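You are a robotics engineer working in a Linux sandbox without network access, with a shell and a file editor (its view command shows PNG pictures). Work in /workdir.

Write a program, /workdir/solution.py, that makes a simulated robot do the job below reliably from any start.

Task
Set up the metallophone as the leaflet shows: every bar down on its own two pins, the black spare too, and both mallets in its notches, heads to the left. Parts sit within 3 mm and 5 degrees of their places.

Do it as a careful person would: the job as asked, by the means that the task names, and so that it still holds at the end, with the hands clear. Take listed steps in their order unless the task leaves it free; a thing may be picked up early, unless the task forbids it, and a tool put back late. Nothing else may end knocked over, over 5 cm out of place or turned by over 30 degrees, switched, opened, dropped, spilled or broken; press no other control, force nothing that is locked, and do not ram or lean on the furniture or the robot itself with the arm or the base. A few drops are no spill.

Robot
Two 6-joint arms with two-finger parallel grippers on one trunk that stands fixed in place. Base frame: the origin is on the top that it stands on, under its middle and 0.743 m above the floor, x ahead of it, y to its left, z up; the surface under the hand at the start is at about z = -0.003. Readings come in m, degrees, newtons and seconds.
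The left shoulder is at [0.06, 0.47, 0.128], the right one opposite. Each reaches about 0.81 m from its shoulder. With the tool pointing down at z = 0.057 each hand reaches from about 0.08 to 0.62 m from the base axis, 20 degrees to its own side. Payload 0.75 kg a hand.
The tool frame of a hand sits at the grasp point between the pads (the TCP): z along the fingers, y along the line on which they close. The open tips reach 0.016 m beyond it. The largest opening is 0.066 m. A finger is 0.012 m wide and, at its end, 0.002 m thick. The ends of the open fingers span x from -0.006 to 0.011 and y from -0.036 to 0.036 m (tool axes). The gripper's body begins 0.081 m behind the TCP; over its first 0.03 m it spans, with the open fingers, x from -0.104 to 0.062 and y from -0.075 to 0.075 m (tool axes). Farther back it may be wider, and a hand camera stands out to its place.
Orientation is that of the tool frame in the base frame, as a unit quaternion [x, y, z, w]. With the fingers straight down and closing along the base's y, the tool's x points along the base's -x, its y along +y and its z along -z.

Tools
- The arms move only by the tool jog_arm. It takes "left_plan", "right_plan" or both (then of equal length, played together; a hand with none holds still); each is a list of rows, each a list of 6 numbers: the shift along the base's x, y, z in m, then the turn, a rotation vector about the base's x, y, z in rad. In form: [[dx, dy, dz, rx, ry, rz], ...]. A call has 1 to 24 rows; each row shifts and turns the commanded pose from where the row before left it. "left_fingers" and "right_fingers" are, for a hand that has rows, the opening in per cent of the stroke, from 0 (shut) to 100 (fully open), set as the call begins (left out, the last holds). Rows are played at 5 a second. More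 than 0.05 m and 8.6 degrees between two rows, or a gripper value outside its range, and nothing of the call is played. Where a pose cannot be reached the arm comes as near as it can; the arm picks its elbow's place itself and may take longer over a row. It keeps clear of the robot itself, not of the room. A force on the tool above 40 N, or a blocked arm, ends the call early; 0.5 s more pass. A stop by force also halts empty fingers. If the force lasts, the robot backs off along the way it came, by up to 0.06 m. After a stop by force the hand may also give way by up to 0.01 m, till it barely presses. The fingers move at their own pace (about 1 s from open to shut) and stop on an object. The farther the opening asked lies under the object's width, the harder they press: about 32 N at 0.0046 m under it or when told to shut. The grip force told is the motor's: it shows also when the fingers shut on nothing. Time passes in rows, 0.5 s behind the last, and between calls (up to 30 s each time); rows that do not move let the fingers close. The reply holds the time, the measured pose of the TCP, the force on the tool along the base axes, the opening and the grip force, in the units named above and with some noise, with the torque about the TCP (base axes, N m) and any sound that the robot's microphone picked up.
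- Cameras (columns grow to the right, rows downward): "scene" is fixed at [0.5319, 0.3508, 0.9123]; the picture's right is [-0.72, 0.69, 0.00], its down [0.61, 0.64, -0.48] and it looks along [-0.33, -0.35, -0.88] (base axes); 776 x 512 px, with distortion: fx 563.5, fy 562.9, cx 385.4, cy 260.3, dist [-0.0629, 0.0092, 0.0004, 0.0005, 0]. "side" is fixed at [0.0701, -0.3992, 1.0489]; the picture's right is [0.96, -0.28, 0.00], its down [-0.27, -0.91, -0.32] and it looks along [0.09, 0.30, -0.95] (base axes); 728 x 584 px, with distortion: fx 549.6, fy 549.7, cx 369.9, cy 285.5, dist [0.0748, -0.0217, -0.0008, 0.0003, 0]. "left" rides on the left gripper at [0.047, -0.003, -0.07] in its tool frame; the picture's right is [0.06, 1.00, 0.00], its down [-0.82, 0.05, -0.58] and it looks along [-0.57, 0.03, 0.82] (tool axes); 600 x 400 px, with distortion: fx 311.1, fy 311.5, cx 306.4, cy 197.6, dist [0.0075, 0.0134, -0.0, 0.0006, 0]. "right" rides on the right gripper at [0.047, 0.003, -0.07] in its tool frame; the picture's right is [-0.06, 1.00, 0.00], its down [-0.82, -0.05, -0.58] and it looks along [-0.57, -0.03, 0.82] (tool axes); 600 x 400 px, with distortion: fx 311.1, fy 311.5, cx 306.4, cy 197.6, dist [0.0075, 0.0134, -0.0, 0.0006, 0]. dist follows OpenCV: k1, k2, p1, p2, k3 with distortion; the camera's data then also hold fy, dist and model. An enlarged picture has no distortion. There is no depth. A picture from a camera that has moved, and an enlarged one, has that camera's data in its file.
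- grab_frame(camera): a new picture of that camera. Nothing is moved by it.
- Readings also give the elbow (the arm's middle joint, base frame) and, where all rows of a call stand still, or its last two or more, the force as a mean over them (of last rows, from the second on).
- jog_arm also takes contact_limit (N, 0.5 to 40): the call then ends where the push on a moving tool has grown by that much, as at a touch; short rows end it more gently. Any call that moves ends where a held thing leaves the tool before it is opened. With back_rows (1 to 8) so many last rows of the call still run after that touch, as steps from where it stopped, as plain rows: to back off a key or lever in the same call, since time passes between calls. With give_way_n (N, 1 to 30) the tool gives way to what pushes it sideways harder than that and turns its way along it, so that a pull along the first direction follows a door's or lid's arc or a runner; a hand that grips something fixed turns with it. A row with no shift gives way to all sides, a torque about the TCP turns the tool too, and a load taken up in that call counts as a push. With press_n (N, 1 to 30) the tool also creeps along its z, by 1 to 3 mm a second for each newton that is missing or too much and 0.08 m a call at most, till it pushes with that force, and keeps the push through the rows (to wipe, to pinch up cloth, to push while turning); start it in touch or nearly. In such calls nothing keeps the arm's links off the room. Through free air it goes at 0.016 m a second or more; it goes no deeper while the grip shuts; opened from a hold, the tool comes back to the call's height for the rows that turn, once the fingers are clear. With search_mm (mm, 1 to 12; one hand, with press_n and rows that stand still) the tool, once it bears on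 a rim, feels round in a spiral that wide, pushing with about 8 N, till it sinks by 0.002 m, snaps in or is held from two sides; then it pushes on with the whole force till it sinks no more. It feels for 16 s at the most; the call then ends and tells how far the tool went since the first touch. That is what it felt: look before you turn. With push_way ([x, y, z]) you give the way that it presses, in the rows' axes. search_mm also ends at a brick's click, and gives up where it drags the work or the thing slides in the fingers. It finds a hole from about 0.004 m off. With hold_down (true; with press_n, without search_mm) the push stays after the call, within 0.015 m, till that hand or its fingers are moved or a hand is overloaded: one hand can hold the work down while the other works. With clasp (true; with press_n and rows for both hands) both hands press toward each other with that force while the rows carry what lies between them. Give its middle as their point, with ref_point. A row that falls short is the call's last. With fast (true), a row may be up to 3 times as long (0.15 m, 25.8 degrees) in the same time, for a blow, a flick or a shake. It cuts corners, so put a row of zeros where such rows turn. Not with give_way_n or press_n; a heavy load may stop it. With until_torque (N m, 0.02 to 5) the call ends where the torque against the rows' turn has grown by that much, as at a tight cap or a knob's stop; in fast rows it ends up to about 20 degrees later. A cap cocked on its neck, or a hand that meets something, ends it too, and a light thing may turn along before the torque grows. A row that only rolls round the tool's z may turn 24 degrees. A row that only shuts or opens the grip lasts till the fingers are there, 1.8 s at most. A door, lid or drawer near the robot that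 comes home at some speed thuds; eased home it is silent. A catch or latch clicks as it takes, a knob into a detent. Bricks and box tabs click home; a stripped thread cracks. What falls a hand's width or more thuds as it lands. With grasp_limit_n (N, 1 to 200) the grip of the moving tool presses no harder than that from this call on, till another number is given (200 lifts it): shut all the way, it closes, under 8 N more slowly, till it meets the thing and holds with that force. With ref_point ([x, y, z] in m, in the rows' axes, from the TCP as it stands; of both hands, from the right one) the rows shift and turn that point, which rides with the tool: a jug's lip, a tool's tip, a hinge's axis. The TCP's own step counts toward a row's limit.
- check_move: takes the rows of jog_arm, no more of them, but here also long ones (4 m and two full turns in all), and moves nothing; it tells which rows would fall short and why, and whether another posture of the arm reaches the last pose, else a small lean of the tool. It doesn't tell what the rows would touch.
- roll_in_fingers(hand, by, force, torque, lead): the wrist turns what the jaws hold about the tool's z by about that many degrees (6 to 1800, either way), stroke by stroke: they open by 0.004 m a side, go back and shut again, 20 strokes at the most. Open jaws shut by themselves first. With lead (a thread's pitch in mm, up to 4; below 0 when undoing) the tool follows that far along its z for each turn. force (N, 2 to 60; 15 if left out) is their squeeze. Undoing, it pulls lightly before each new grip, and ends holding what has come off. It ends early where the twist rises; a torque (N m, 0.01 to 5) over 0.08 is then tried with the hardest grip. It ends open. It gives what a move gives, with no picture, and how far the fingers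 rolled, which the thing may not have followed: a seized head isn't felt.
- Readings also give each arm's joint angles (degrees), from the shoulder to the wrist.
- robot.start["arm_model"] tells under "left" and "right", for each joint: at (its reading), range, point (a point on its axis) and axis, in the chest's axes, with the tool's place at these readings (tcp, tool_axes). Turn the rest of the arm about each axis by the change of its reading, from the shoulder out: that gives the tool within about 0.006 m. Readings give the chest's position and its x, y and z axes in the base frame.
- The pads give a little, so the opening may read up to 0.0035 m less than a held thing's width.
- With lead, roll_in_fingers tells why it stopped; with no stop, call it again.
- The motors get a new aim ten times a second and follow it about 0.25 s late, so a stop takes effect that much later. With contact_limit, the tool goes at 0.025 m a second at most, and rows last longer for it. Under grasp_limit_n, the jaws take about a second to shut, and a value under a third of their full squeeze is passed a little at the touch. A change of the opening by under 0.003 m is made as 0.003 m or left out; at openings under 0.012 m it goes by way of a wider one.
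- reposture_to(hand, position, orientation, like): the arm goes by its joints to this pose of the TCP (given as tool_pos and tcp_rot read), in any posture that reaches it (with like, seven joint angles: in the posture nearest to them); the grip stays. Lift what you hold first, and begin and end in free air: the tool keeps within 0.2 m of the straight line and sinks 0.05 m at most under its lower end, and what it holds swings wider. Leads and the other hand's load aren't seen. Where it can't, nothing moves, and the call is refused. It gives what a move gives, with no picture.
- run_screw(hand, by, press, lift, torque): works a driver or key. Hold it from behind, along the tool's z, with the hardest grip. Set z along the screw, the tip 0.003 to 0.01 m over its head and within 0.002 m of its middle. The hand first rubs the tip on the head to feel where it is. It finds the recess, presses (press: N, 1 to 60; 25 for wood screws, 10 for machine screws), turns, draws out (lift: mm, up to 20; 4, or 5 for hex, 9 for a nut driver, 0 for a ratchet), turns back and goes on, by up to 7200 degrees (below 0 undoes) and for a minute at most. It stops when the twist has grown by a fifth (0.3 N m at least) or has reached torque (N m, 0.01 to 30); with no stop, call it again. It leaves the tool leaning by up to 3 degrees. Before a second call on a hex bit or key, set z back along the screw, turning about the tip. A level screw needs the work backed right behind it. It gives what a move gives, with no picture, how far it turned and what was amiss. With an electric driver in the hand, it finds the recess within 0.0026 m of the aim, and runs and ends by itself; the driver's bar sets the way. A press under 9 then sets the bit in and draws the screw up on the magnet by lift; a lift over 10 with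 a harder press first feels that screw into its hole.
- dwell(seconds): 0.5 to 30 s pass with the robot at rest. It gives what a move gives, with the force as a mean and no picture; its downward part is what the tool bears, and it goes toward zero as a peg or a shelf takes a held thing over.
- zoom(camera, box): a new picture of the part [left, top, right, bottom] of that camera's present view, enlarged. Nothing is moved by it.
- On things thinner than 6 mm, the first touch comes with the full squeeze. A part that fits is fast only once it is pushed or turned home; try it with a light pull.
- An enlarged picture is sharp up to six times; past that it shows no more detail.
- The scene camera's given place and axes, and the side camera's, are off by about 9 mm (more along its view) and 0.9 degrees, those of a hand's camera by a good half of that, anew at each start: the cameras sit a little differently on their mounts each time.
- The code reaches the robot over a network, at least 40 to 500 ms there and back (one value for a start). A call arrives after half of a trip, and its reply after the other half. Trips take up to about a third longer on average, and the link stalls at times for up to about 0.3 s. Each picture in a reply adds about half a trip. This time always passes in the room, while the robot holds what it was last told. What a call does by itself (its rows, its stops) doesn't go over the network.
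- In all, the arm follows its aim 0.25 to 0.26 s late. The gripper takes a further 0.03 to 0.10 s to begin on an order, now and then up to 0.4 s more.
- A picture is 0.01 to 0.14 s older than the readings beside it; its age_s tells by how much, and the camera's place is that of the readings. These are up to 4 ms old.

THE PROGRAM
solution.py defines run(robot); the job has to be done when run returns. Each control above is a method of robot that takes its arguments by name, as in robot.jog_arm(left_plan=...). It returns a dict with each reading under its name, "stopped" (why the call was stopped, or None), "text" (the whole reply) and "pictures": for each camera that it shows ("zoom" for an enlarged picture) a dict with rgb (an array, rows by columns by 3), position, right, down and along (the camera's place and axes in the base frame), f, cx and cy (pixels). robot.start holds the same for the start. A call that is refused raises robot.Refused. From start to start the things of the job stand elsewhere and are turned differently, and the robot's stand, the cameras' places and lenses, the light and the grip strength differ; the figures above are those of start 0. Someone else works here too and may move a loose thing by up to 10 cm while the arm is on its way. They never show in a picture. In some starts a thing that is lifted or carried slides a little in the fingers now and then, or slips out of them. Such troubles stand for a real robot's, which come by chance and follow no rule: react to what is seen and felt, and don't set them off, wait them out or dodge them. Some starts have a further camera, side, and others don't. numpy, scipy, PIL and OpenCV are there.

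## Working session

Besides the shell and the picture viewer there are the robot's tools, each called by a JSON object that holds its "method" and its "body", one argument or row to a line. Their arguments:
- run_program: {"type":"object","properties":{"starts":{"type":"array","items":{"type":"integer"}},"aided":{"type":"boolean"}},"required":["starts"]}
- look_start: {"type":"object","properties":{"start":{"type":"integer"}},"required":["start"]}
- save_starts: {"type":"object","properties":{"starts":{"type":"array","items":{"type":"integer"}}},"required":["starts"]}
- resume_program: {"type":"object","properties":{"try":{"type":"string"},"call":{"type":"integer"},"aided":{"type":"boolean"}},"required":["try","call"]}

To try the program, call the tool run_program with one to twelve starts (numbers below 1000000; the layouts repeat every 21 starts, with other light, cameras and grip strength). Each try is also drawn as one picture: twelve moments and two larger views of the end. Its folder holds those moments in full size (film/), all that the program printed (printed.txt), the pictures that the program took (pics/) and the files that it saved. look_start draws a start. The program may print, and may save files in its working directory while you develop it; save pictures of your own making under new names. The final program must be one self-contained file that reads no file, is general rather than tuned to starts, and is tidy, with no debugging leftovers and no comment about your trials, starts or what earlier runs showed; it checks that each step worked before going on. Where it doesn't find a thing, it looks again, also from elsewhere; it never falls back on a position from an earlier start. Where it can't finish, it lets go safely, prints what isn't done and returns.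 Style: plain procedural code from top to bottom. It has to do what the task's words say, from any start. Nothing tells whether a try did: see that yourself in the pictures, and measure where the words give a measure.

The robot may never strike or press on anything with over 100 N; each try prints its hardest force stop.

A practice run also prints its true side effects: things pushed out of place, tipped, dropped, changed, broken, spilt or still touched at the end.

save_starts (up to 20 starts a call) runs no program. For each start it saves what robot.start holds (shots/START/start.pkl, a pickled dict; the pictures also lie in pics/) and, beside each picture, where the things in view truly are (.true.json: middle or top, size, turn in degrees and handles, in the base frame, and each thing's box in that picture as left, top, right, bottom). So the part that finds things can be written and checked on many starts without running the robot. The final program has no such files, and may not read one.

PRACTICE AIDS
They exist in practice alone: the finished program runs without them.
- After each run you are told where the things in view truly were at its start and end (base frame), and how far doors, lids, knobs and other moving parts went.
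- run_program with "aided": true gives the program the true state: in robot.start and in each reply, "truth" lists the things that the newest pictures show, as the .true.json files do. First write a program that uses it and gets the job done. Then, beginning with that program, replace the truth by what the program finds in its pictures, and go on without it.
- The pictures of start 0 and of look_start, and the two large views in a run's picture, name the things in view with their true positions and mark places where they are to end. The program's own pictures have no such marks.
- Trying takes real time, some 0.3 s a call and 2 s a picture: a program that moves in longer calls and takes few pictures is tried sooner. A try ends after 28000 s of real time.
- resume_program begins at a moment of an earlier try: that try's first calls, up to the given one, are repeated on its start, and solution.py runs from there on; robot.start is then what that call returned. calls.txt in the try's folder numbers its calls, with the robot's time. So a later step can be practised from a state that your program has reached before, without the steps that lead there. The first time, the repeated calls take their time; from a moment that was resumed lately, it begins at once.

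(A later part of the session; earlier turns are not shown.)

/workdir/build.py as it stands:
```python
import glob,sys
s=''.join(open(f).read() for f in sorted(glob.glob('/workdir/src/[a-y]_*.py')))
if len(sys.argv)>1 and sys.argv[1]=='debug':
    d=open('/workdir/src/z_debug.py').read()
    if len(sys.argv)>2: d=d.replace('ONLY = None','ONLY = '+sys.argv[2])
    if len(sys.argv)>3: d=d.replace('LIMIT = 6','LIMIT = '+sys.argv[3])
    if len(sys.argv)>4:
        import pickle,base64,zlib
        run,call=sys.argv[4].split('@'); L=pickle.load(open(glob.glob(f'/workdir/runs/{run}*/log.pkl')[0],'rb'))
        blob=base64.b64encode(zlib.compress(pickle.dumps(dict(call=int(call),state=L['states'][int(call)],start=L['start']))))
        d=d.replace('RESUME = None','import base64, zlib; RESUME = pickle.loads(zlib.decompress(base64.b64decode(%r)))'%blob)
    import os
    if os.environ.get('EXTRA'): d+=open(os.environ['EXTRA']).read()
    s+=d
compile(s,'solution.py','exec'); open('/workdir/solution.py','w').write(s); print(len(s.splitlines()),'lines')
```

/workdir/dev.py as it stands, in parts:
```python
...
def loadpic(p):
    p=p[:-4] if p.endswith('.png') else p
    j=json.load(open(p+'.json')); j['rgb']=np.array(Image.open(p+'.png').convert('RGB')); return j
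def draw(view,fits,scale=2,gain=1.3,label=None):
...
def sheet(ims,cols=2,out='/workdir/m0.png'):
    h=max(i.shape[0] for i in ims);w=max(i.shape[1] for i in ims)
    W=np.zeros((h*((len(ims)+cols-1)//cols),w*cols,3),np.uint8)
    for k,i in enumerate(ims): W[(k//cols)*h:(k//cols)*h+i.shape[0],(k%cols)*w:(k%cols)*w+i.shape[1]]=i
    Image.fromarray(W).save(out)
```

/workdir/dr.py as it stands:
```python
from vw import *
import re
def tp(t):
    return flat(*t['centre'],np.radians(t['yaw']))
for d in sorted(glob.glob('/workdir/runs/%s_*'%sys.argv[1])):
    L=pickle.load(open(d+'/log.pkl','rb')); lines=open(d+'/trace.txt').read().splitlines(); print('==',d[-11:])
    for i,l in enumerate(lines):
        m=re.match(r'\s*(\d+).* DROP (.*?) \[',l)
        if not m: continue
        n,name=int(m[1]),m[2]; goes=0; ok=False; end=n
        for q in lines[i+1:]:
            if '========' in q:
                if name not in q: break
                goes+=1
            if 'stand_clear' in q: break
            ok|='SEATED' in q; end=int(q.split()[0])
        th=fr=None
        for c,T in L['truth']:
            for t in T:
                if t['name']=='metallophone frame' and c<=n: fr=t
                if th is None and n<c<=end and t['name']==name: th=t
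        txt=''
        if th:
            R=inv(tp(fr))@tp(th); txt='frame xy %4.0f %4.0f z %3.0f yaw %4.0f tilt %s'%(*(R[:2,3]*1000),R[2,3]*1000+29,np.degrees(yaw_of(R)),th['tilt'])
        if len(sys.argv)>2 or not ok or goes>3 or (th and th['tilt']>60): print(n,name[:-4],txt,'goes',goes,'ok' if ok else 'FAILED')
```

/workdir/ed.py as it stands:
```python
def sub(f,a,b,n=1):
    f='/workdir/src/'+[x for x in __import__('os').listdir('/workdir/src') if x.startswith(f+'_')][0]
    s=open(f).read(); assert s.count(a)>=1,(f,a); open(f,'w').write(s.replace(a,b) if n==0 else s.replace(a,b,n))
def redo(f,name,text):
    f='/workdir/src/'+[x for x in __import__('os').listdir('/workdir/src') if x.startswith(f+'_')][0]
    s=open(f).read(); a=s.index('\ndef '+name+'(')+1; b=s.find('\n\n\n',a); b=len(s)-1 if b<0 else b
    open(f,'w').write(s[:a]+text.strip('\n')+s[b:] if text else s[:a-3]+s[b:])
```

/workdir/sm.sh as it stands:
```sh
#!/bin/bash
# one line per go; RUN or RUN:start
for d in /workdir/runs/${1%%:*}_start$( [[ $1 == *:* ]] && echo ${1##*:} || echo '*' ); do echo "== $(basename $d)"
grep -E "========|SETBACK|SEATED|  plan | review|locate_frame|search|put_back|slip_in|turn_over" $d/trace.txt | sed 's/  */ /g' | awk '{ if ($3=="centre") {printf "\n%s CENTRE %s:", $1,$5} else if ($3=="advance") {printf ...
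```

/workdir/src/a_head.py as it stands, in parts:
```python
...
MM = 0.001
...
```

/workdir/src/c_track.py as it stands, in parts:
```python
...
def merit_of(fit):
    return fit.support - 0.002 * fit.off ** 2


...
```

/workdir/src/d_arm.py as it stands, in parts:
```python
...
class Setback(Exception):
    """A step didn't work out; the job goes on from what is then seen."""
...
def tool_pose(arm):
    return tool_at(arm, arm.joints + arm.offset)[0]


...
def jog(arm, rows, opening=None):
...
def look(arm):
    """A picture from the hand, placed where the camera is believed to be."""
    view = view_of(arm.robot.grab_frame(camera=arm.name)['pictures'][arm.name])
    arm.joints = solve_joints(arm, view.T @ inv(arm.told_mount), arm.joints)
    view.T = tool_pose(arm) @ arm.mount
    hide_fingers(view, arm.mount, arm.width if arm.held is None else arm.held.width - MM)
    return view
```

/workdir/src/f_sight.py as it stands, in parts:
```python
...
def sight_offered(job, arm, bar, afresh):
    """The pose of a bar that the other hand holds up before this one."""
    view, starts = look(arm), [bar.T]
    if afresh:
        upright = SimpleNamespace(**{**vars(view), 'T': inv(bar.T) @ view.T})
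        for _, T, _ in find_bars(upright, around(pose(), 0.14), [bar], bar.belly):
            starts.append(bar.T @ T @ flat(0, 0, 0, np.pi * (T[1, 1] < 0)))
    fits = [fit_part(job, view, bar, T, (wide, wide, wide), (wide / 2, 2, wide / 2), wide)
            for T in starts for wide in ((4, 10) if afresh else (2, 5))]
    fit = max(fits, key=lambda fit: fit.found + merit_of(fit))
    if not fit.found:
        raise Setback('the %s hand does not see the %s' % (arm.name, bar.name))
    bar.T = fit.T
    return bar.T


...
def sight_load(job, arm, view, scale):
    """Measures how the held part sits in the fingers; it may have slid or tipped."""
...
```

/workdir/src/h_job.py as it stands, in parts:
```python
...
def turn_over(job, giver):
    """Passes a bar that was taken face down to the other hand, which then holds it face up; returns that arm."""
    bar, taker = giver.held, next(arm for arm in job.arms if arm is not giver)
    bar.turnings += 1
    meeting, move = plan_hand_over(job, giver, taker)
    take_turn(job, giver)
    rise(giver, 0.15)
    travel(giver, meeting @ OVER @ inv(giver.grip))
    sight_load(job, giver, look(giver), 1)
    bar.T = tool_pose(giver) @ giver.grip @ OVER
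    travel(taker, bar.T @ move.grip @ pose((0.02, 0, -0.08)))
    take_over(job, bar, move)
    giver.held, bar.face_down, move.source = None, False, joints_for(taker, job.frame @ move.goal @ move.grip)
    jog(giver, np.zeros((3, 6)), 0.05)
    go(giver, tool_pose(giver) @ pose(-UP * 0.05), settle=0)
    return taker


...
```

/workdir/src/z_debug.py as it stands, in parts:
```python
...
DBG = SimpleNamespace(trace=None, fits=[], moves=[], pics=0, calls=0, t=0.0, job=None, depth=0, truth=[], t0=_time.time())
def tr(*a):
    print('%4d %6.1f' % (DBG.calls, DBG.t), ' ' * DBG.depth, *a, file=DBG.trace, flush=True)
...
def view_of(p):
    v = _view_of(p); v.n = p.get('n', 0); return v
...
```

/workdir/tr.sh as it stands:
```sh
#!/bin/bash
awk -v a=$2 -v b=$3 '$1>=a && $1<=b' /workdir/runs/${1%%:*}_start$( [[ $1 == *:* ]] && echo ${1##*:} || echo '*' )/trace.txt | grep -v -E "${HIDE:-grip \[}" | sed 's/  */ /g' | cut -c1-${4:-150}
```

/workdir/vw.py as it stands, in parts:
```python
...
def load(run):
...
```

```bash
cd /workdir && ./sm.sh 028 all | cut -c1-200; grep -h face_down runs/028_*/trace.txt | awk '{printf "%s ",$4}'; echo; a=$(grep -m1 turn_over runs/028_start31/trace.txt | awk '{print $1}'); HIDE="spot" ./tr.sh 028:31 $a $((a+16)) 125 | head -48
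```

```text
== 028_start23

0 spare black: locate_frame L- L-> turn_over
57 spare black: R+ R-> turn_over
98 spare black: R+ R- inT OK
127 long orange: R+> R+> R+> turn_over
168 long orange: L- L-> turn_over
206 long orange: L+ L+ inT OK review locate_frame== 028_start25

0 spare black: locate_frame L+ L+> turn_over
54 spare black: R- R+> turn_over
92 spare black: L+ L+ inT OK
121 long orange: R- R-> turn_over
160 long orange: R- L+> L+> turn_over
211 long orange: R- R- inT OK review locate_frame== 028_start31

0 spare black: locate_frame L- L-> turn_over [42 right hand does not see the spare black bar]
42 spare black: turn_over [54 right hand does not see the spare black bar]
54 spare black: put_back search L+> L- inT OK
89 long orange: R-> R-> turn_over [105 long orange bar is not seen in the fingers]
105 long orange: turn_over
129 long orange: L+ L+> turn_over
166 long orange: L- L- inT OK review locate_frame
False True False False False False True False False False True False False False True True False False False False False False True False False 
 29 63.0 go l [369.7 373.1 104. ] left [-0.6 1. -2.1] [ 0.1 -0.2 -0. ] w 18.7
 29 63.0 turn_over
 30 75.1 go l [369.1 374. 166. ] left [-0.5 0. 0.7] [ 0. 0.2 -0. ] w 18.7
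 32 81.7 travel l [308.3 11.6 224.8] left [-0.6 2.7 -7.5] [1.1 0.3 0. ] w 18.7
 33 81.7 fit#21 black sup 0.89 n 166 off 1.4 [-0. 0.6 -1.5] [-1. -0. -0.] 1.0 0.9 0.5
 33 81.7 grip [ 0. -12.7 -3. ] w 18.7
 35 89.0 travel r [259.3 -91.1 187.2] left [ 1.3 -0.8 1.1] [-0.5 -0.1 -0.2] w 65.9
 36 89.0 fit#22 black sup 0.67 n 88 off 2.9 [ 6.2 -10.9 -4.4] [-0.5 -0.2 0.1] 0.7 0.7 0.4
 36 89.0 fit#23 black sup 0.69 n 89 off 1.4 [ 6.4 -11.8 -6.8] [-2.4 -0.2 -0. ] 0.7 0.7 0.6
 36 89.0 fit#24 black sup 0.67 n 88 off 1.1 [-0.2 -3.6 -4.6] [-0.7 -0.3 0.3] 0.7 0.7 0.3
 36 89.0 fit#25 black sup 0.69 n 89 off 0.8 [-0. -4.4 -6.8] [-2.4 -0.2 0.2] 0.7 0.7 0.6
 36 89.0 tip [-6.3 56.7 85.8]
 37 94.2 go r [280.9 -52.9 207.4] left [ 0.4 0.7 -1.5] [-0.2 -0.1 -0.5] w 65.9
 38 94.2 fit#26 black sup 0.70 n 123 off 1.6 [-0.6 2.7 2.2] [ 0.7 -0.8 -0. ] 0.7 0.7 0.6
 38 94.2 fit#27 black sup 0.72 n 127 off 0.8 [-0.6 2.8 2.7] [ 1.1 -0.6 -0. ] 0.7 0.7 0.6
 38 94.2 tip [-0.5 28.6 41.6]
 39 97.4 go r [279.9 -26. 206.4] left [ 0.5 1.1 -0.2] [ 0.2 0.3 -0.3] w 65.9
 40 97.4 fit#28 black sup 0.79 n 165 off 0.9 [-0.9 0.6 0.3] [-0.1 -1.4 -0. ] 0.8 0.8 0.7
 40 97.4 fit#29 black sup 0.77 n 162 off 0.7 [-0.9 0.6 0.2] [-0.2 -1.3 -0. ] 0.8 0.8 0.7
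 40 97.4 tip [ 0.5 29.1 14.5]
 41 101.1 go r [279.7 -6.2 205.8] left [-1.2 0.9 0.7] [-0.3 -0.3 -0. ] w 65.9
 42 101.1 fit#30 black sup 0.70 n 172 off 0.2 [-0.3 0.2 0.2] [ 0.1 -0. -0.1] 0.8 0.3 0.7
 42 101.1 fit#31 black sup 0.70 n 172 off 0.1 [-0.3 0.2 0.2] [ 0.1 -0. -0.1] 0.8 0.3 0.7
 42 101.1 SETBACK the right hand does not see the spare black bar
 42 101.1 advance ======== spare black bar
 42 101.1 turn_over
 43 117.3 travel r [ 327.9 -437.1 220. ] left [-0.3 -4.7 3.4] [ 0.3 -0.1 -0.7] w 65.9
 44 119.2 travel l [309.1 13. 225.2] left [ 1.4 0.6 -2.1] [0.4 0.4 0.2] w 18.7
 45 119.2 fit#32 black sup 0.90 n 168 off 0.1 [ 0. 0. -0.1] [ 0. -0. -0.] 1.0 0.9 0.5
 45 119.2 grip [ 0. -12.7 -3. ] w 18.7
```

```bash
cd /workdir && HIDE="spot" ./tr.sh 028:31 104 105 125 | head -7; HIDE="spot" ./tr.sh 028:31 107 109 125 | head -5; grep -h "fit#" runs/028_*/trace.txt >/dev/null; python3 - <<'E'
import pickle,glob
for d in sorted(glob.glob('/workdir/runs/028_*')):
    L=pickle.load(open(d+'/log.pkl','rb')); best={}
    for f in L['fits']:
        if f['caller'] in ('sight_offered','<listcomp>'): best[f['n']]=max(best.get(f['n'],0),f['support'])
    print(' '.join('%d:%.2f'%kv for kv in best.items()))
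E
k=$(HIDE=spot ./tr.sh 028:31 105 105 | grep -m1 -o 'fit#[0-9]*' | cut -c5-); python3 vw.py 028:31 2 1 23 28 30 $k
```

```text
 104 284.7 travel r [285.8 -11.1 211.8] left [-0.9 -1.1 -7.4] [-1.1 0.6 0.1] w 18.7
 105 284.7 fit#61 orange sup 0.88 n 203 off 1.4 [ 0.2 0.3 -1.5] [ 0.8 0. -0.3] 1.0 0.8 0.3
 105 284.7 fit#62 orange sup 0.87 n 199 off 0.7 [ 0.2 0.3 -1.6] [ 0.9 0. -0.3] 1.0 0.7 0.3
 105 284.7 fit#63 orange sup 0.88 n 201 off 0.7 [ 0.2 0.3 -1.6] [ 0.9 0. -0.3] 1.0 0.8 0.3
 105 284.7 SETBACK the long orange bar is not seen in the fingers
 105 284.7 advance ======== long orange bar
 105 284.7 turn_over
 107 302.9 fit#64 orange sup 0.85 n 196 off 1.4 [ 0.2 0.3 -1.5] [ 0.8 0. -0.4] 1.0 0.6 0.4
 107 302.9 fit#65 orange sup 0.84 n 192 off 0.7 [ 0.2 0.3 -1.6] [ 0.9 0. -0.3] 1.0 0.6 0.2
 107 302.9 fit#66 orange sup 0.85 n 193 off 0.7 [ 0.2 0.3 -1.6] [ 0.9 0. -0.3] 1.0 0.6 0.3
 107 302.9 grip [ -0.1 -19.2 -3.1] w 18.7
 109 313.1 travel l [333.9 93.7 239.7] left [2.7 0.6 0.6] [ 0.9 0.5 -0.7] w 65.9
36:0.69 38:0.76 40:0.86 42:0.91 44:0.79 76:0.89 78:0.80 80:0.81 82:0.82 84:0.79 148:0.96 150:0.95 152:0.95 154:0.96 185:0.90 187:0.93 189:0.92 191:0.97 193:0.93
34:0.76 36:0.74 38:0.79 40:0.86 72:0.89 74:0.82 76:0.87 78:0.86 140:0.97 142:0.96 144:0.94 146:0.93 182:0.93 184:0.88 186:0.95 188:0.95 190:0.90 192:0.96 194:0.98 196:0.96 198:0.96
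36:0.69 38:0.72 40:0.79 42:0.70 48:0.71 50:0.70 52:0.77 54:0.71 110:0.95 112:0.92 114:0.94 116:0.95 146:0.91 148:0.90 150:0.86 152:0.80
(59, 59)
```

View /workdir/m0.png

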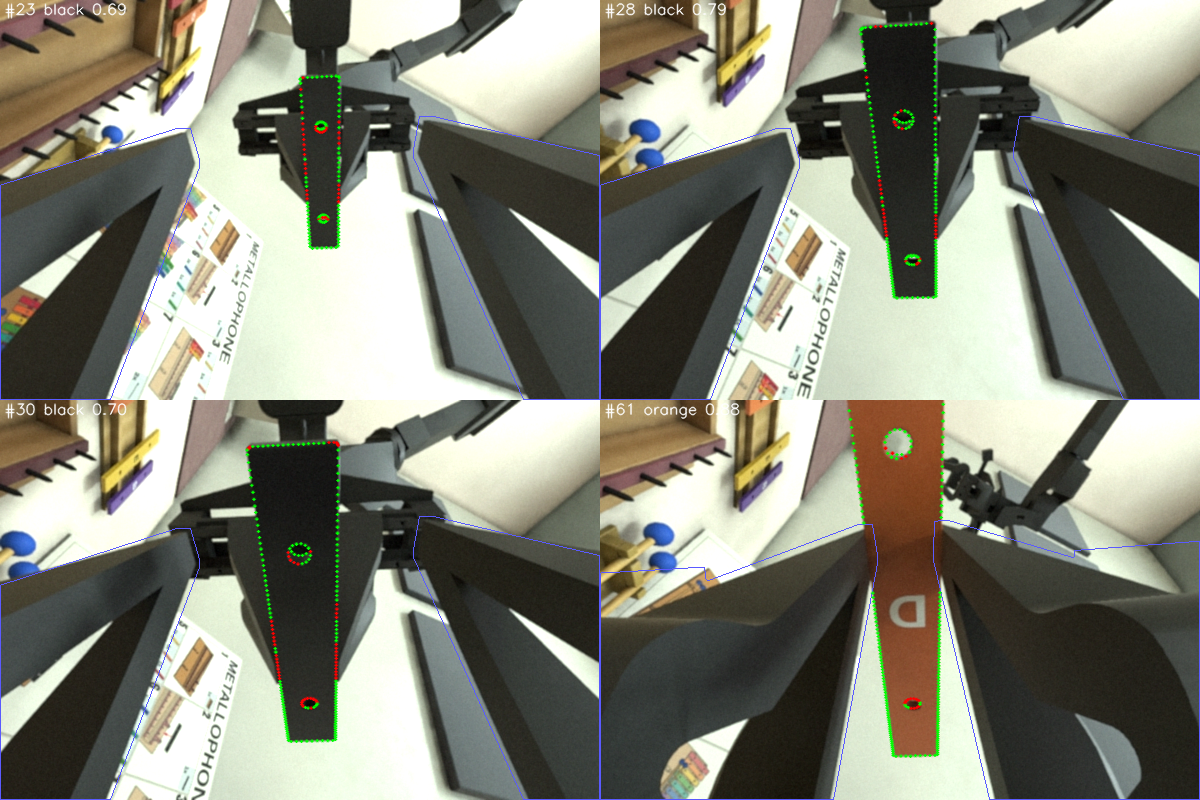

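```bash
cd /workdir && cat > e4.py <<'E'
from ed import *
sub('f',"""    fit = max(fits, key=lambda fit: fit.found + merit_of(fit))
    if not fit.found:
        raise Setback('the %s hand does not see""","""    fit = max(fits, key=merit_of)
    if fit.support < 0.55 or fit.count < 40:
        raise Setback('the %s hand does not see""")
sub('h',"    sight_load(job, giver, look(giver), 1)\n","")
E
python3 e4.py; python3 dr.py 026 | grep -E "==|FAILED"; ./sm.sh 026 | grep -v DROP | grep "\[" | cut -c1-150 | awk 'NR<60'
```

```text
== 026_start26
== 026_start28
30 spare black frame xy   27  157 z  10 yaw  101 tilt 90 goes 5 FAILED
296 long green frame xy  143    6 z  54 yaw -163 tilt 90 goes 5 FAILED
647 short teal frame xy -103   31 z  34 yaw   90 tilt 23 goes 5 FAILED
== 026_start34
472 short yellow frame xy  123    5 z  54 yaw  -45 tilt 53 goes 5 FAILED
806 second ma  goes 5 FAILED
== 026_start36
654 first ma  goes 5 FAILED
726 second ma  goes 5 FAILED
== 026_start40
113 long orange frame xy  -65   43 z  54 yaw  101 tilt 90 goes 5 FAILED
392 long purple frame xy  -39   35 z  53 yaw    0 tilt 8 goes 5 FAILED
470 short red frame xy  128   65 z  22 yaw  106 tilt 90 goes 5 FAILED
239 long blue: R- [241 long blue bar is not where it was seen]
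288 long purple: R+ [291 long purple bar is not where it was seen]
291 long purple: search L+> L+> [303 fingers did not get down beside the long purple bar]
303 long purple: L+> L-> [313 fingers did not get down beside the long purple bar]
637 second mallet: R+ [639 second mallet is not where it was seen]
32 spare black: R+ [36 spare black bar is not where it was seen]
36 spare black: search R- [62 spare black bar is not where it was seen]
62 spare black: search L- [86 spare black bar is not where it was seen]
86 spare black: search R+ [109 spare black bar is not where it was seen]
109 spare black: search R- R-> [135 spare black bar is not where it was seen]
150 long red: L- [152 long red bar is not where it was seen]
200 long orange: R+> R- [214 fingers did not get down beside the long orange bar]
298 long green: R- [301 long green bar is not where it was seen]
301 long green: search [323 long green bar is not to be seen]
323 long green: search [343 long green bar is not to be seen]
343 long green: search [363 long green bar is not to be seen]
363 long green: search [383 long green bar is not to be seen]
411 long blue: R- R- [423 right arm was stopped: stopped in row 4 (right hand): the held thing left]
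487 short red: R- [489 short red bar is not where it was seen]
489 short red: search R- R- [512 right arm was stopped: stopped in row 5 (right hand): the held thing left]
649 short teal: R- [653 short teal bar is not where it was seen]
653 short teal: search [679 short teal bar is not to be seen]
679 short teal: search [705 short teal bar is not to be seen]
705 short teal: search [727 short teal bar is not to be seen]
727 short teal: search [753 short teal bar is not to be seen]
844 second mallet: R+ [846 second mallet is not where it was seen]
846 second mallet: search R+ R+ [865 fingers did not get hold of the second mallet]
176 long green: L+ [180 long green bar is not where it was seen]
221 long teal: L+ [223 long teal bar is not where it was seen]
344 short red: R+ [347 short red bar is not where it was seen]
413 short orange: L+> [415 short orange bar is not where it was seen]
474 short yellow: R+ [476 short yellow bar is not where it was seen]
476 short yellow: search R+ [482 short yellow bar is not where it was seen]
482 short yellow: search [503 short yellow bar is not to be seen]
503 short yellow: search R+ [508 short yellow bar is not where it was seen]
508 short yellow: search R+ [533 short yellow bar is not where it was seen]
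601 short teal: R- R- inF inF [646 short teal bar has left the fingers]
686 short blue: R+ [688 short blue bar is not where it was seen]
713 first mallet: search R+ R+ inF [756 first mallet does not go into its seat]
756 first mallet: [759 first mallet is not seen in the fingers]
808 second mallet: R+ [810 second mallet is not where it was seen]
810 second mallet: search L+ L+ [842 left arm was stopped: stopped in row 6 (left hand): the force on the]
842 second mallet: L+ L+ [852 left arm was stopped: stopped in row 8 (left hand): the force on the]
852 second mallet: L+ L+ [858 fingers did not get down beside the second mallet]
858 second mallet: R+ [862 second mallet is not where it was seen] review locate_frame
866 long green: L- L+ [889 fingers did not get down beside the long green bar]
54 long red: R+ [57 long red bar is not where it was seen]
258 long teal: R- [262 long teal bar is not where it was seen]
326 long blue: R- [328 long blue bar is not where it was seen]
542 short teal: L- [544 short teal bar is not where it was seen]
588 short blue: R+> [590 short blue bar is not where it was seen]
590 short blue: search R+ R- [600 fingers did not get down beside the short blue bar]
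656 first mallet: R+ R+ [666 fingers did not get hold of the first mallet]
666 first mallet: R+ R+ [679 fingers did not get hold of the first mallet]
679 first mallet: R+ R+ [690 fingers did not get hold of the first mallet]
690 first mallet: R+ R+ [700 fingers did not get hold of the first mallet]
700 first mallet: R+ R+ [711 fingers did not get hold of the first mallet]
808 second mallet: R+ R+ [818 fingers did not get hold of the second mallet]
115 long orange: L- [118 long orange bar is not where it was seen]
```

```bash
cd /workdir && cat > t54.py <<'E'
from vw import *
ims=[]
for run,n in (('027:27',236),('027:27',301),('027:32',77),('027:32',375),('027:32',541),('027:38',26),('027:38',340),('027:38',343),('027:39',246)):
    L=load(run); m=min(k for k in L['pics'] if k>n and ('left' in L['pics'][k] or 'right' in L['pics'][k]))
    ims.append(draw(view_of(loadpic(L['pics'][m])),[],0.7,1.2,run+' %d'%m))
sheet(ims,3)
E
python3 t54.py
```

```text
(no output)
```

View /workdir/m0.png

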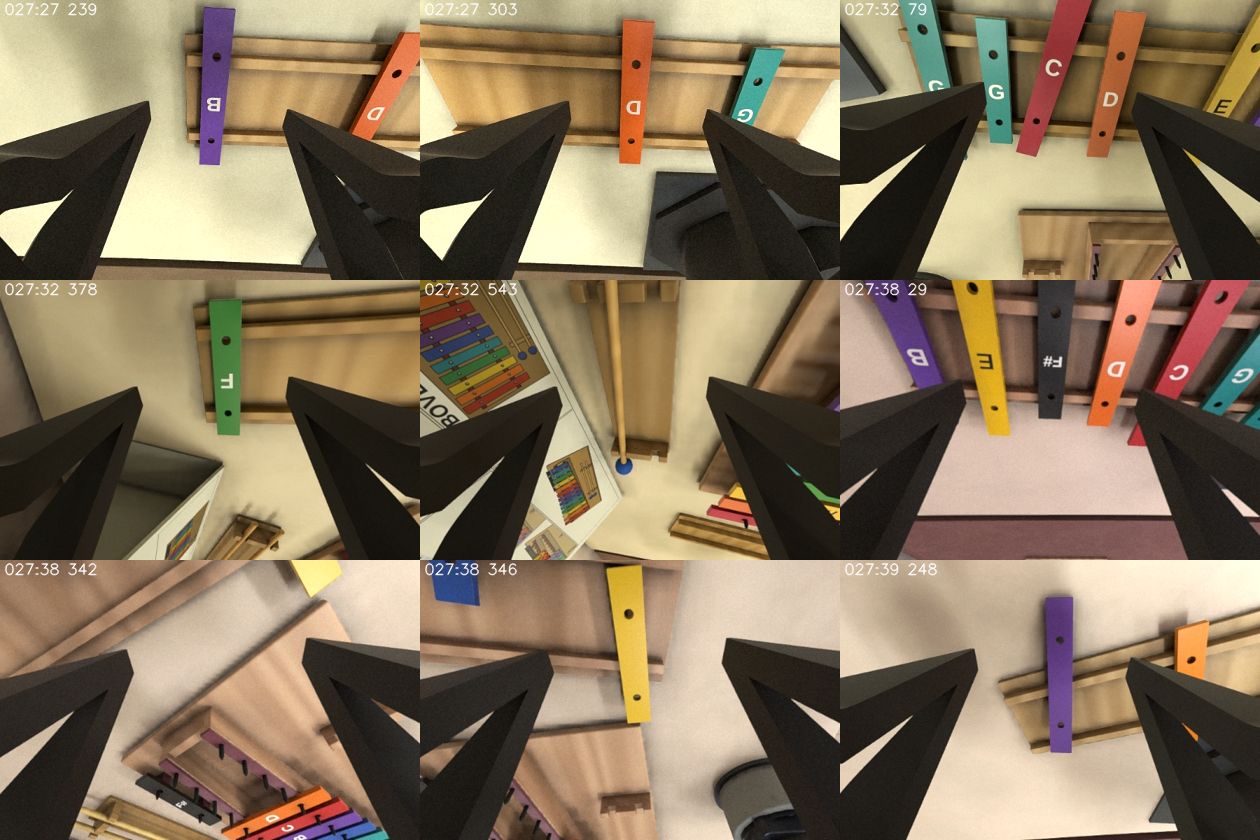

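```bash
cd /workdir && cat > x_drop.py <<'E'

_play_rows = play_rows
DBG.rng = None; DBG.dropped = {}
def play_rows(arm, rows, settle, opening=None):
    if DBG.rng is None: DBG.rng = np.random.default_rng(int(abs(arm.told_mount[0, 3] + arm.joints.sum()) * 1e6) + SEED)
    if arm.held is not None and sys._getframe(1).f_code.co_name == 'travel' and DBG.dropped.get(arm.held.name, 0) < (1 if arm.held.is_bar else MALLET) and len(rows) > 6:
        DBG.dropped[arm.held.name] = DBG.dropped.get(arm.held.name, 0) + 1
        if DBG.rng.random() < CHANCE or not arm.held.is_bar:
            k = int(DBG.rng.integers(1, min(len(rows) - 3, 8)))
            _play_rows(arm, rows[:k], 0); tr('DROP', arm.held.name, tool_pose(arm)[:3, 3] / MM); arm.held.goes = 1
            jog(arm, rows[k:k + 4], arm.held.width + 0.004); jog(arm, np.zeros((2, 6)), 0.0); arm.side = np.zeros(6)
            DBG.setbacks = getattr(DBG, 'setbacks', 0) - 1
            raise Setback('the DROP')
    _play_rows(arm, rows, settle, opening)
SEED, CHANCE, MALLET = 0, 1.0, 2
_advance2 = advance
def advance(job, part):
    if part.goes > 7: part.goes = 20; return
    _advance2(job, part)
def print(*a, _p=print, **k):
    if not (a and a[0] == 'Setback:'): _p(*a, **k)
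E
EXTRA=x_drop.py python3 build.py debug None 30
```

```text
1964 lines
```

{"method": "run_program", "body": {
  "starts": [21,22,23,24,29,35],
  "aided": true
}}

```text
start 21: the program ran to its end; ended at 2148 s after 896 calls; force stops 0; side effects: none; picture: runs/029_start21/film.png
truly, at the start (base frame, m): metallophone frame middle [0.287, -0.088, 0.026], turned -96.0 degrees; long red bar middle [0.141, 0.233, 0.015], turned 7.0 degrees; long orange bar middle [0.309, -0.453, 0.015], turned 23.0 degrees; long yellow bar middle [0.275, 0.249, 0.015], turned 7.0 degrees; long green bar middle [0.475, -0.383, 0.015], turned 23.0 degrees; long teal bar middle [0.051, 0.222, 0.015], turned 7.0 degrees; long blue bar middle [0.392, -0.418, 0.015], turned 23.0 degrees; long purple bar middle [0.319, 0.255, 0.015], turned 7.0 degrees; short red bar middle [0.433, -0.401, 0.015], turned 23.0 degrees; short orange bar middle [0.185, 0.238, 0.015], turned 7.0 degrees; short yellow bar middle [0.267, -0.47, 0.015], turned 23.0 degrees; short green bar middle [0.516, -0.366, 0.015], turned 23.0 degrees; short teal bar middle [0.096, 0.228, 0.015], turned 7.0 degrees; short blue bar middle [0.35, -0.436, 0.015], turned 23.0 degrees; spare black bar middle [0.23, 0.244, 0.015], turned 7.0 degrees; ball mallet middle [0.457, -0.088, 0.018], turned -89.0 degrees
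truly, at the end (base frame, m): metallophone frame middle [0.287, -0.088, 0.026], turned -96.0 degrees; long red bar middle [0.33, 0.07, 0.043], turned -96.0 degrees; long orange bar middle [0.327, 0.043, 0.043], turned -96.0 degrees; long yellow bar middle [0.324, 0.017, 0.043], turned -96.0 degrees; long green bar middle [0.323, -0.01, 0.043], turned -96.0 degrees; long teal bar middle [0.32, -0.036, 0.043], turned -96.0 degrees; long blue bar middle [0.316, -0.063, 0.043], turned -96.0 degrees; long purple bar middle [0.313, -0.09, 0.043], turned -95.0 degrees; short red bar middle [0.311, -0.117, 0.043], turned -96.0 degrees; short orange bar middle [0.309, -0.144, 0.043], turned -95.0 degrees; short yellow bar middle [0.306, -0.171, 0.043], turned -95.0 degrees; short green bar middle [0.304, -0.197, 0.043], turned -96.0 degrees; short teal bar middle [0.302, -0.224, 0.043], turned -96.0 degrees; short blue bar middle [0.299, -0.253, 0.043], turned -96.0 degrees; spare black bar middle [0.38, -0.21, 0.023], turned 174.0 degrees; ball mallet middle [0.216, -0.083, 0.025], turned -96.0 degrees
The metallophone is set up.
setbacks 3 calls 896 pics 264 robot time 2144 real 2201

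start 22: the program ran to its end; ended at 2667 s after 1286 calls; force stops 0; side effects: none; picture: runs/029_start22/film.png
truly, at the start (base frame, m): metallophone frame middle [0.272, -0.001, 0.021], turned 102.0 degrees; long red bar middle [0.311, 0.363, 0.011], turned 11.0 degrees; long orange bar middle [0.239, -0.378, 0.011], turned 15.0 degrees; long yellow bar middle [0.443, 0.389, 0.011], turned 11.0 degrees; long green bar middle [0.412, -0.331, 0.011], turned 15.0 degrees; long teal bar middle [0.222, 0.345, 0.011], turned 11.0 degrees; long blue bar middle [0.326, -0.355, 0.011], turned 15.0 degrees; long purple bar middle [0.487, 0.397, 0.011], turned 11.0 degrees; short red bar middle [0.369, -0.343, 0.011], turned 15.0 degrees; short orange bar middle [0.355, 0.371, 0.011], turned 11.0 degrees; short yellow bar middle [0.195, -0.39, 0.011], turned 15.0 degrees; short green bar middle [0.456, -0.319, 0.011], turned 15.0 degrees; short teal bar middle [0.266, 0.354, 0.011], turned 11.0 degrees; short blue bar middle [0.291, -0.425, 0.006], turned -157.0 degrees; spare black bar middle [0.399, 0.38, 0.011], turned 11.0 degrees; ball mallet middle [0.44, -0.062, 0.013], turned -81.0 degrees
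truly, at the end (base frame, m): metallophone frame middle [0.272, -0.002, 0.021], turned 102.0 degrees; long red bar middle [0.278, -0.167, 0.039], turned 103.0 degrees; long orange bar middle [0.273, -0.141, 0.039], turned 101.0 degrees; long yellow bar middle [0.268, -0.114, 0.039], turned 102.0 degrees; long green bar middle [0.261, -0.088, 0.039], turned 102.0 degrees; long teal bar middle [0.255, -0.062, 0.039], turned 102.0 degrees; long blue bar middle [0.25, -0.033, 0.039], turned 102.0 degrees; long purple bar middle [0.405, 0.303, 0.005], turned -15.0 degrees; short red bar middle [0.24, 0.017, 0.039], turned 102.0 degrees; short orange bar middle [0.234, 0.044, 0.039], turned 102.0 degrees; short yellow bar middle [0.23, 0.071, 0.039], turned 101.0 degrees; short green bar middle [0.223, 0.097, 0.039], turned 102.0 degrees; short teal bar middle [0.219, 0.124, 0.039], turned 102.0 degrees; short blue bar middle [0.212, 0.15, 0.039], turned 102.0 degrees; spare black bar middle [0.146, 0.087, 0.019], turned 12.0 degrees; ball mallet middle [0.372, 0.02, 0.02], turned 102.0 degrees
Not done: long purple bar
setbacks 12 calls 1286 pics 449 robot time 2664 real 3112

start 23: the program ran to its end; ended at 2278 s after 1050 calls; force stops 1, the hardest at 45 N; side effects: none; picture: runs/029_start23/film.png
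truly, at the start (base frame, m): metallophone frame middle [0.282, 0.036, 0.025], turned -77.0 degrees; long red bar middle [0.392, 0.374, 0.014], turned 5.0 degrees; long orange bar middle [0.182, -0.278, 0.014], turned -22.0 degrees; long yellow bar middle [0.526, 0.386, 0.014], turned 5.0 degrees; long green bar middle [0.349, -0.345, 0.014], turned -22.0 degrees; long teal bar middle [0.302, 0.366, 0.014], turned 5.0 degrees; long blue bar middle [0.266, -0.311, 0.014], turned -22.0 degrees; long purple bar middle [0.571, 0.39, 0.014], turned 5.0 degrees; short red bar middle [0.308, -0.328, 0.014], turned -22.0 degrees; short orange bar middle [0.437, 0.378, 0.014], turned 5.0 degrees; short yellow bar middle [0.14, -0.262, 0.014], turned -22.0 degrees; short green bar middle [0.391, -0.361, 0.014], turned -22.0 degrees; short teal bar middle [0.347, 0.37, 0.014], turned 5.0 degrees; short blue bar middle [0.258, -0.253, 0.011], turned 165.0 degrees; spare black bar middle [0.481, 0.382, 0.014], turned 5.0 degrees; ball mallet middle [0.481, 0.08, 0.017], turned -88.0 degrees
truly, at the end (base frame, m): metallophone frame middle [0.282, 0.036, 0.025], turned -77.0 degrees; long red bar middle [0.352, 0.29, 0.007], turned -61.0 degrees; long orange bar middle [0.277, 0.174, 0.042], turned -77.0 degrees; long yellow bar middle [0.284, 0.148, 0.042], turned -77.0 degrees; long green bar middle [0.29, 0.121, 0.042], turned -77.0 degrees; long teal bar middle [0.296, 0.095, 0.042], turned -77.0 degrees; long blue bar middle [0.303, 0.069, 0.042], turned -76.0 degrees; long purple bar middle [0.308, 0.043, 0.042], turned -77.0 degrees; short red bar middle [0.314, 0.016, 0.042], turned -77.0 degrees; short orange bar middle [0.32, -0.01, 0.042], turned -77.0 degrees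; short yellow bar middle [0.326, -0.038, 0.042], turned -77.0 degrees; short green bar middle [0.332, -0.064, 0.042], turned -76.0 degrees; short teal bar middle [0.34, -0.09, 0.042], turned -77.0 degrees; short blue bar middle [0.346, -0.117, 0.042], turned -77.0 degrees; spare black bar middle [0.409, -0.049, 0.022], turned -167.0 degrees; ball mallet middle [0.181, 0.011, 0.024], turned -77.0 degrees
Not done: long red bar
setbacks 22 calls 1050 pics 313 robot time 2275 real 2385

start 24: the program ran to its end; ended at 2415 s after 973 calls; force stops 0; side effects: none; picture: runs/029_start24/film.png
truly, at the start (base frame, m): metallophone frame middle [0.244, 0.012, 0.02], turned 91.0 degrees; long red bar middle [0.415, 0.34, 0.01], turned 12.0 degrees; long orange bar middle [0.273, -0.321, 0.01], turned 3.0 degrees; long yellow bar middle [0.547, 0.369, 0.01], turned 12.0 degrees; long green bar middle [0.453, -0.313, 0.01], turned 3.0 degrees; long teal bar middle [0.327, 0.321, 0.01], turned 12.0 degrees; long blue bar middle [0.363, -0.317, 0.01], turned 3.0 degrees; long purple bar middle [0.591, 0.379, 0.01], turned 12.0 degrees; short red bar middle [0.408, -0.315, 0.01], turned 3.0 degrees; short orange bar middle [0.459, 0.35, 0.01], turned 12.0 degrees; short yellow bar middle [0.228, -0.323, 0.01], turned 3.0 degrees; short green bar middle [0.498, -0.311, 0.01], turned 3.0 degrees; short teal bar middle [0.371, 0.33, 0.01], turned 12.0 degrees; short blue bar middle [0.345, -0.406, -0.003], turned 17.0 degrees; spare black bar middle [0.503, 0.359, 0.01], turned 12.0 degrees; ball mallet middle [0.482, 0.081, 0.013], turned -93.0 degrees
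truly, at the end (base frame, m): metallophone frame middle [0.244, 0.012, 0.02], turned 91.0 degrees; long red bar middle [0.219, -0.151, 0.038], turned 91.0 degrees; long orange bar middle [0.266, -0.262, 0.007], turned -151.0 degrees; long yellow bar middle [0.217, -0.098, 0.038], turned 91.0 degrees; long green bar middle [0.217, -0.07, 0.038], turned 91.0 degrees; long teal bar middle [0.217, -0.044, 0.038], turned 91.0 degrees; long blue bar middle [0.216, -0.017, 0.038], turned 91.0 degrees; long purple bar middle [0.216, 0.01, 0.038], turned 91.0 degrees; short red bar middle [0.216, 0.037, 0.038], turned 91.0 degrees; short orange bar middle [0.215, 0.064, 0.038], turned 91.0 degrees; short yellow bar middle [0.215, 0.092, 0.038], turned 91.0 degrees; short green bar middle [0.214, 0.12, 0.038], turned 91.0 degrees; short teal bar middle [0.214, 0.146, 0.038], turned 90.0 degrees; short blue bar middle [0.214, 0.174, 0.038], turned 91.0 degrees; spare black bar middle [0.137, 0.123, 0.018], turned 1.0 degrees; ball mallet middle [0.316, 0.014, 0.02], turned 91.0 degrees
Not done: long orange bar
setbacks 7 calls 973 pics 310 robot time 2411 real 2432

start 29: the program ran to its end; ended at 1772 s after 836 calls; force stops 0; side effects: none; picture: runs/029_start29/film.png
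truly, at the start (base frame, m): metallophone frame middle [0.305, 0.052, 0.028], turned -94.0 degrees; long red bar middle [0.409, 0.377, 0.018], turned -2.0 degrees; long orange bar middle [0.216, -0.339, 0.018], turned 1.0 degrees; long yellow bar middle [0.544, 0.372, 0.018], turned -2.0 degrees; long green bar middle [0.396, -0.336, 0.018], turned 1.0 degrees; long teal bar middle [0.319, 0.381, 0.018], turned -2.0 degrees; long blue bar middle [0.306, -0.337, 0.018], turned 1.0 degrees; long purple bar middle [0.589, 0.37, 0.018], turned -2.0 degrees; short red bar middle [0.351, -0.336, 0.018], turned 1.0 degrees; short orange bar middle [0.454, 0.375, 0.018], turned -2.0 degrees; short yellow bar middle [0.171, -0.339, 0.018], turned 1.0 degrees; short green bar middle [0.441, -0.335, 0.018], turned 1.0 degrees; short teal bar middle [0.364, 0.379, 0.018], turned -2.0 degrees; short blue bar middle [0.273, -0.266, 0.011], turned 162.0 degrees; spare black bar middle [0.499, 0.374, 0.018], turned -2.0 degrees; ball mallet middle [0.46, -0.005, 0.02], turned -91.0 degrees
truly, at the end (base frame, m): metallophone frame middle [0.305, 0.052, 0.028], turned -94.0 degrees; long red bar middle [0.342, 0.212, 0.046], turned -94.0 degrees; long orange bar middle [0.34, 0.186, 0.046], turned -94.0 degrees; long yellow bar middle [0.34, 0.159, 0.046], turned -94.0 degrees; long green bar middle [0.336, 0.132, 0.046], turned -94.0 degrees; long teal bar middle [0.335, 0.105, 0.046], turned -94.0 degrees; long blue bar middle [0.332, 0.077, 0.046], turned -94.0 degrees; long purple bar middle [0.333, 0.051, 0.046], turned -94.0 degrees; short red bar middle [0.33, 0.023, 0.046], turned -94.0 degrees; short orange bar middle [0.328, -0.004, 0.046], turned -94.0 degrees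; short yellow bar middle [0.326, -0.029, 0.046], turned -94.0 degrees; short green bar middle [0.324, -0.057, 0.046], turned -92.0 degrees; short teal bar middle [0.322, -0.083, 0.046], turned -94.0 degrees; short blue bar middle [0.321, -0.111, 0.046], turned -94.0 degrees; spare black bar middle [0.4, -0.067, 0.026], turned 176.0 degrees; ball mallet middle [0.231, 0.057, 0.027], turned -94.0 degrees
The metallophone is set up.
setbacks 5 calls 836 pics 245 robot time 1770 real 1882

start 35: the program ran to its end; ended at 2814 s after 1219 calls; force stops 0; side effects: none; picture: runs/029_start35/film.png
truly, at the start (base frame, m): metallophone frame middle [0.256, -0.08, 0.019], turned -73.0 degrees; long red bar middle [0.275, 0.254, 0.009], turned 22.0 degrees; long orange bar middle [0.345, -0.387, 0.009], turned 10.0 degrees; long yellow bar middle [0.401, 0.304, 0.009], turned 22.0 degrees; long green bar middle [0.522, -0.356, 0.009], turned 10.0 degrees; long teal bar middle [0.192, 0.22, 0.009], turned 22.0 degrees; long blue bar middle [0.434, -0.371, 0.009], turned 10.0 degrees; long purple bar middle [0.443, 0.32, 0.009], turned 22.0 degrees; short red bar middle [0.478, -0.363, 0.009], turned 10.0 degrees; short orange bar middle [0.317, 0.27, 0.009], turned 22.0 degrees; short yellow bar middle [0.301, -0.394, 0.009], turned 10.0 degrees; short green bar middle [0.567, -0.348, 0.009], turned 10.0 degrees; short teal bar middle [0.233, 0.237, 0.009], turned 22.0 degrees; short blue bar middle [0.389, -0.379, 0.009], turned 10.0 degrees; spare black bar middle [0.359, 0.287, 0.009], turned 22.0 degrees; ball mallet middle [0.471, -0.103, 0.011], turned -77.0 degrees
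truly, at the end (base frame, m): metallophone frame middle [0.256, -0.08, 0.019], turned -73.0 degrees; long red bar middle [0.236, 0.083, 0.037], turned -74.0 degrees; long orange bar middle [0.325, -0.289, 0.024], turned 165.0 degrees; long yellow bar middle [0.25, 0.03, 0.037], turned -73.0 degrees; long green bar middle [0.258, 0.006, 0.037], turned -73.0 degrees; long teal bar middle [0.266, -0.021, 0.037], turned -73.0 degrees; long blue bar middle [0.275, -0.047, 0.037], turned -73.0 degrees; long purple bar middle [0.282, -0.072, 0.037], turned -74.0 degrees; short red bar middle [0.291, -0.097, 0.037], turned -73.0 degrees; short orange bar middle [0.297, -0.124, 0.037], turned -73.0 degrees; short yellow bar middle [0.306, -0.149, 0.037], turned -73.0 degrees; short green bar middle [0.314, -0.175, 0.037], turned -73.0 degrees; short teal bar middle [0.32, -0.202, 0.039], turned -73.0 degrees; short blue bar middle [0.328, -0.228, 0.041], turned -75.0 degrees; spare black bar middle [0.388, -0.157, 0.017], turned -163.0 degrees; ball mallet middle [0.187, -0.103, 0.018], turned -73.0 degrees
Not done: long orange bar, short teal bar, short blue bar
setbacks 15 calls 1219 pics 386 robot time 2812 real 3179
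```

```bash
cd /workdir; grep -c " DROP [a-z]" runs/029_*/trace.txt | tr '\n' ' '; echo; python3 dr.py 029 ; ./sm.sh 029 | grep -v DROP | grep -E "==|\[" | sed -e 's/ bar is not where it was seen/ NW/; s/fingers did not get down beside the.*\]/NODOWN]/; s/fingers did not get hold of.*\]/NOHOLD]/; s/ bar is not to be seen/ NOTSEEN/; s/\[\([0-9]*\) \(long\|short\|spare\) [a-z]*/[\1/' | cut -c1-110 | awk '{k=$2" "$3; if (k==p) {$2="";$3=""; printf " |%s",$0} else printf "\n%s",$0; p=k}'
```

```text
runs/029_start21/trace.txt:17 runs/029_start22/trace.txt:18 runs/029_start23/trace.txt:18 runs/029_start24/trace.txt:18 runs/029_start29/trace.txt:16 runs/029_start35/trace.txt:18 
== 029_start21
287 long teal frame xy -257 -161 z  16 yaw  -61 tilt 169 goes 2 ok
== 029_start22
370 long purple frame xy  268 -196 z  12 yaw -114 tilt 9 goes 6 FAILED
== 029_start23
70 long red frame xy -245  138 z  19 yaw   48 tilt 11 goes 6 FAILED
635 short green frame xy  327    2 z  14 yaw -151 tilt 168 goes 2 ok
713 short teal frame xy -310   98 z   8 yaw -166 tilt 180 goes 2 ok
802 short blue frame xy  286  -69 z  14 yaw   78 tilt 166 goes 2 ok
883 first ma  goes 5 ok
960 second ma  goes 4 ok
== 029_start24
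139 long orange frame xy -274  -20 z  23 yaw    2 tilt 85 goes 6 FAILED
== 029_start29
398 short red frame xy  273   39 z   3 yaw  -88 tilt 180 goes 3 ok
612 short teal frame xy -238   -1 z   3 yaw -137 tilt 180 goes 3 ok
== 029_start35
132 long orange frame xy  196   21 z  34 yaw -117 tilt 158 goes 6 FAILED
298 long green frame xy  259  128 z  20 yaw   66 tilt 25 goes 4 ok
748 short teal frame xy -270   88 z  19 yaw   95 tilt 16 goes 6 FAILED
898 short blue frame xy  326   37 z  19 yaw  -97 tilt 180 goes 6 FAILED
1075 first ma  goes 4 ok
1137 second ma  goes 4 ok

== 029_start21
104 long red: L- [106 NW]
776 first mallet: R+ [778 first mallet is not where it was seen]
825 second mallet: R+ [827 second mallet is not where it was seen]
== 029_start22
30 spare black: L+ [32 NW]
72 long red: L+> [74 NW]
177 long yellow: R- L-> [183 NW]
372 long purple: L+ L- L- inF inF inF inF inF inF inF inF inF inF [473 bar does not go into its seat] |473   inF inF inF inF inF inF inF inF [548 bar does not go into its seat] |548   put_back search L+ L+ L- inF inF inF inF inF inF inF [644 bar does not go into its seat] |644   inF inF inF inF inF inF [707 bar does not go into its seat] |707   put_back search L+ L- [727 NODOWN] |727   L- L- inF inF inF inF inF inF inF inF [817 bar does not go into its seat]
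979 short yellow: R+ [981 NW]
1021 short green: L+ [1025 NW] |1025   search R+ R+ [1035 NODOWN]
== 029_start23
72 long red: L+ L- L- [89 bar is not seen in the fingers] |89   [91 bar is not seen in the fingers] |91   put_back search L+ L+ [105 NODOWN] |105   L- L- [116 left arm was stopped: stopped in row 5 (left hand): the held thing left] |116   L- L- [129 bar is not seen in the fingers] |129   [131 bar is not seen in the fingers]
131 long orange: put_back [133 left arm was stopped: stopped in row 6 (left hand): the held thing left]
200 long yellow: L- L- [209 left arm was stopped: stopped in row 8 (left hand): the held thing left]
263 long green: R- [265 NW]
331 long teal: L- L+ [336 NW] |336   search L- L- [351 left arm was stopped: stopped in row 1 (left hand): the force on the]
394 long blue: L+ [398 NW] |398   search R+ R+ [414 right arm was stopped: stopped in row 6 (right hand): the held thing left]
463 long purple: L+ [465 NW]
505 short red: R- [507 NW] |507   search [510 right arm does not reach there]
594 short yellow: R- R-> [598 NW]
885 first mallet: R+ [888 first mallet is not where it was seen] |888   search L+ L+ [901 NODOWN] |918   R+ [921 first mallet is not where it was seen]
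962 second mallet: R+ [966 second mallet is not where it was seen] |982   R+ [985 second mallet is not where it was seen]
== 029_start24
141 long orange: R- [144 NW] |144   search [165 NOTSEEN] |165   search [185 NOTSEEN] |185   search [207 NOTSEEN] |207   search [229 NOTSEEN] |229   search [251 NOTSEEN]
487 short red: R- [490 NW]
== 029_start29
172 long yellow: L+ [174 NW]
400 short red: R+ [403 NW]
614 short teal: L+> [617 NW]
796 second mallet: L+ [798 second mallet is not where it was seen] |798   search L+ L+ [805 NODOWN]
== 029_start35
134 long orange: R- [136 NW] |136   search R- R-> [171 right arm was stopped: stopped in row 4 (right hand): the held thing left] |171   R-> [173 NW] |173   search [193 NOTSEEN] |193   search R-> R-> [219 NW] |219   search R-> R-> [245 NW]
300 long green: R+ [303 NW] |303   search R+ R+ [319 NOHOLD]
592 short orange: L+> [594 NW]
661 short yellow: R- [663 NW]
750 short teal: L+> [752 NW]
1077 first mallet: R+ [1079 first mallet is not where it was seen] |1095   R+ [1097 first mallet is not where it was seen]
1139 second mallet: R+ [1141 second mallet is not where it was seen] |1157   R+ [1159 second mallet is not where it was seen]
```

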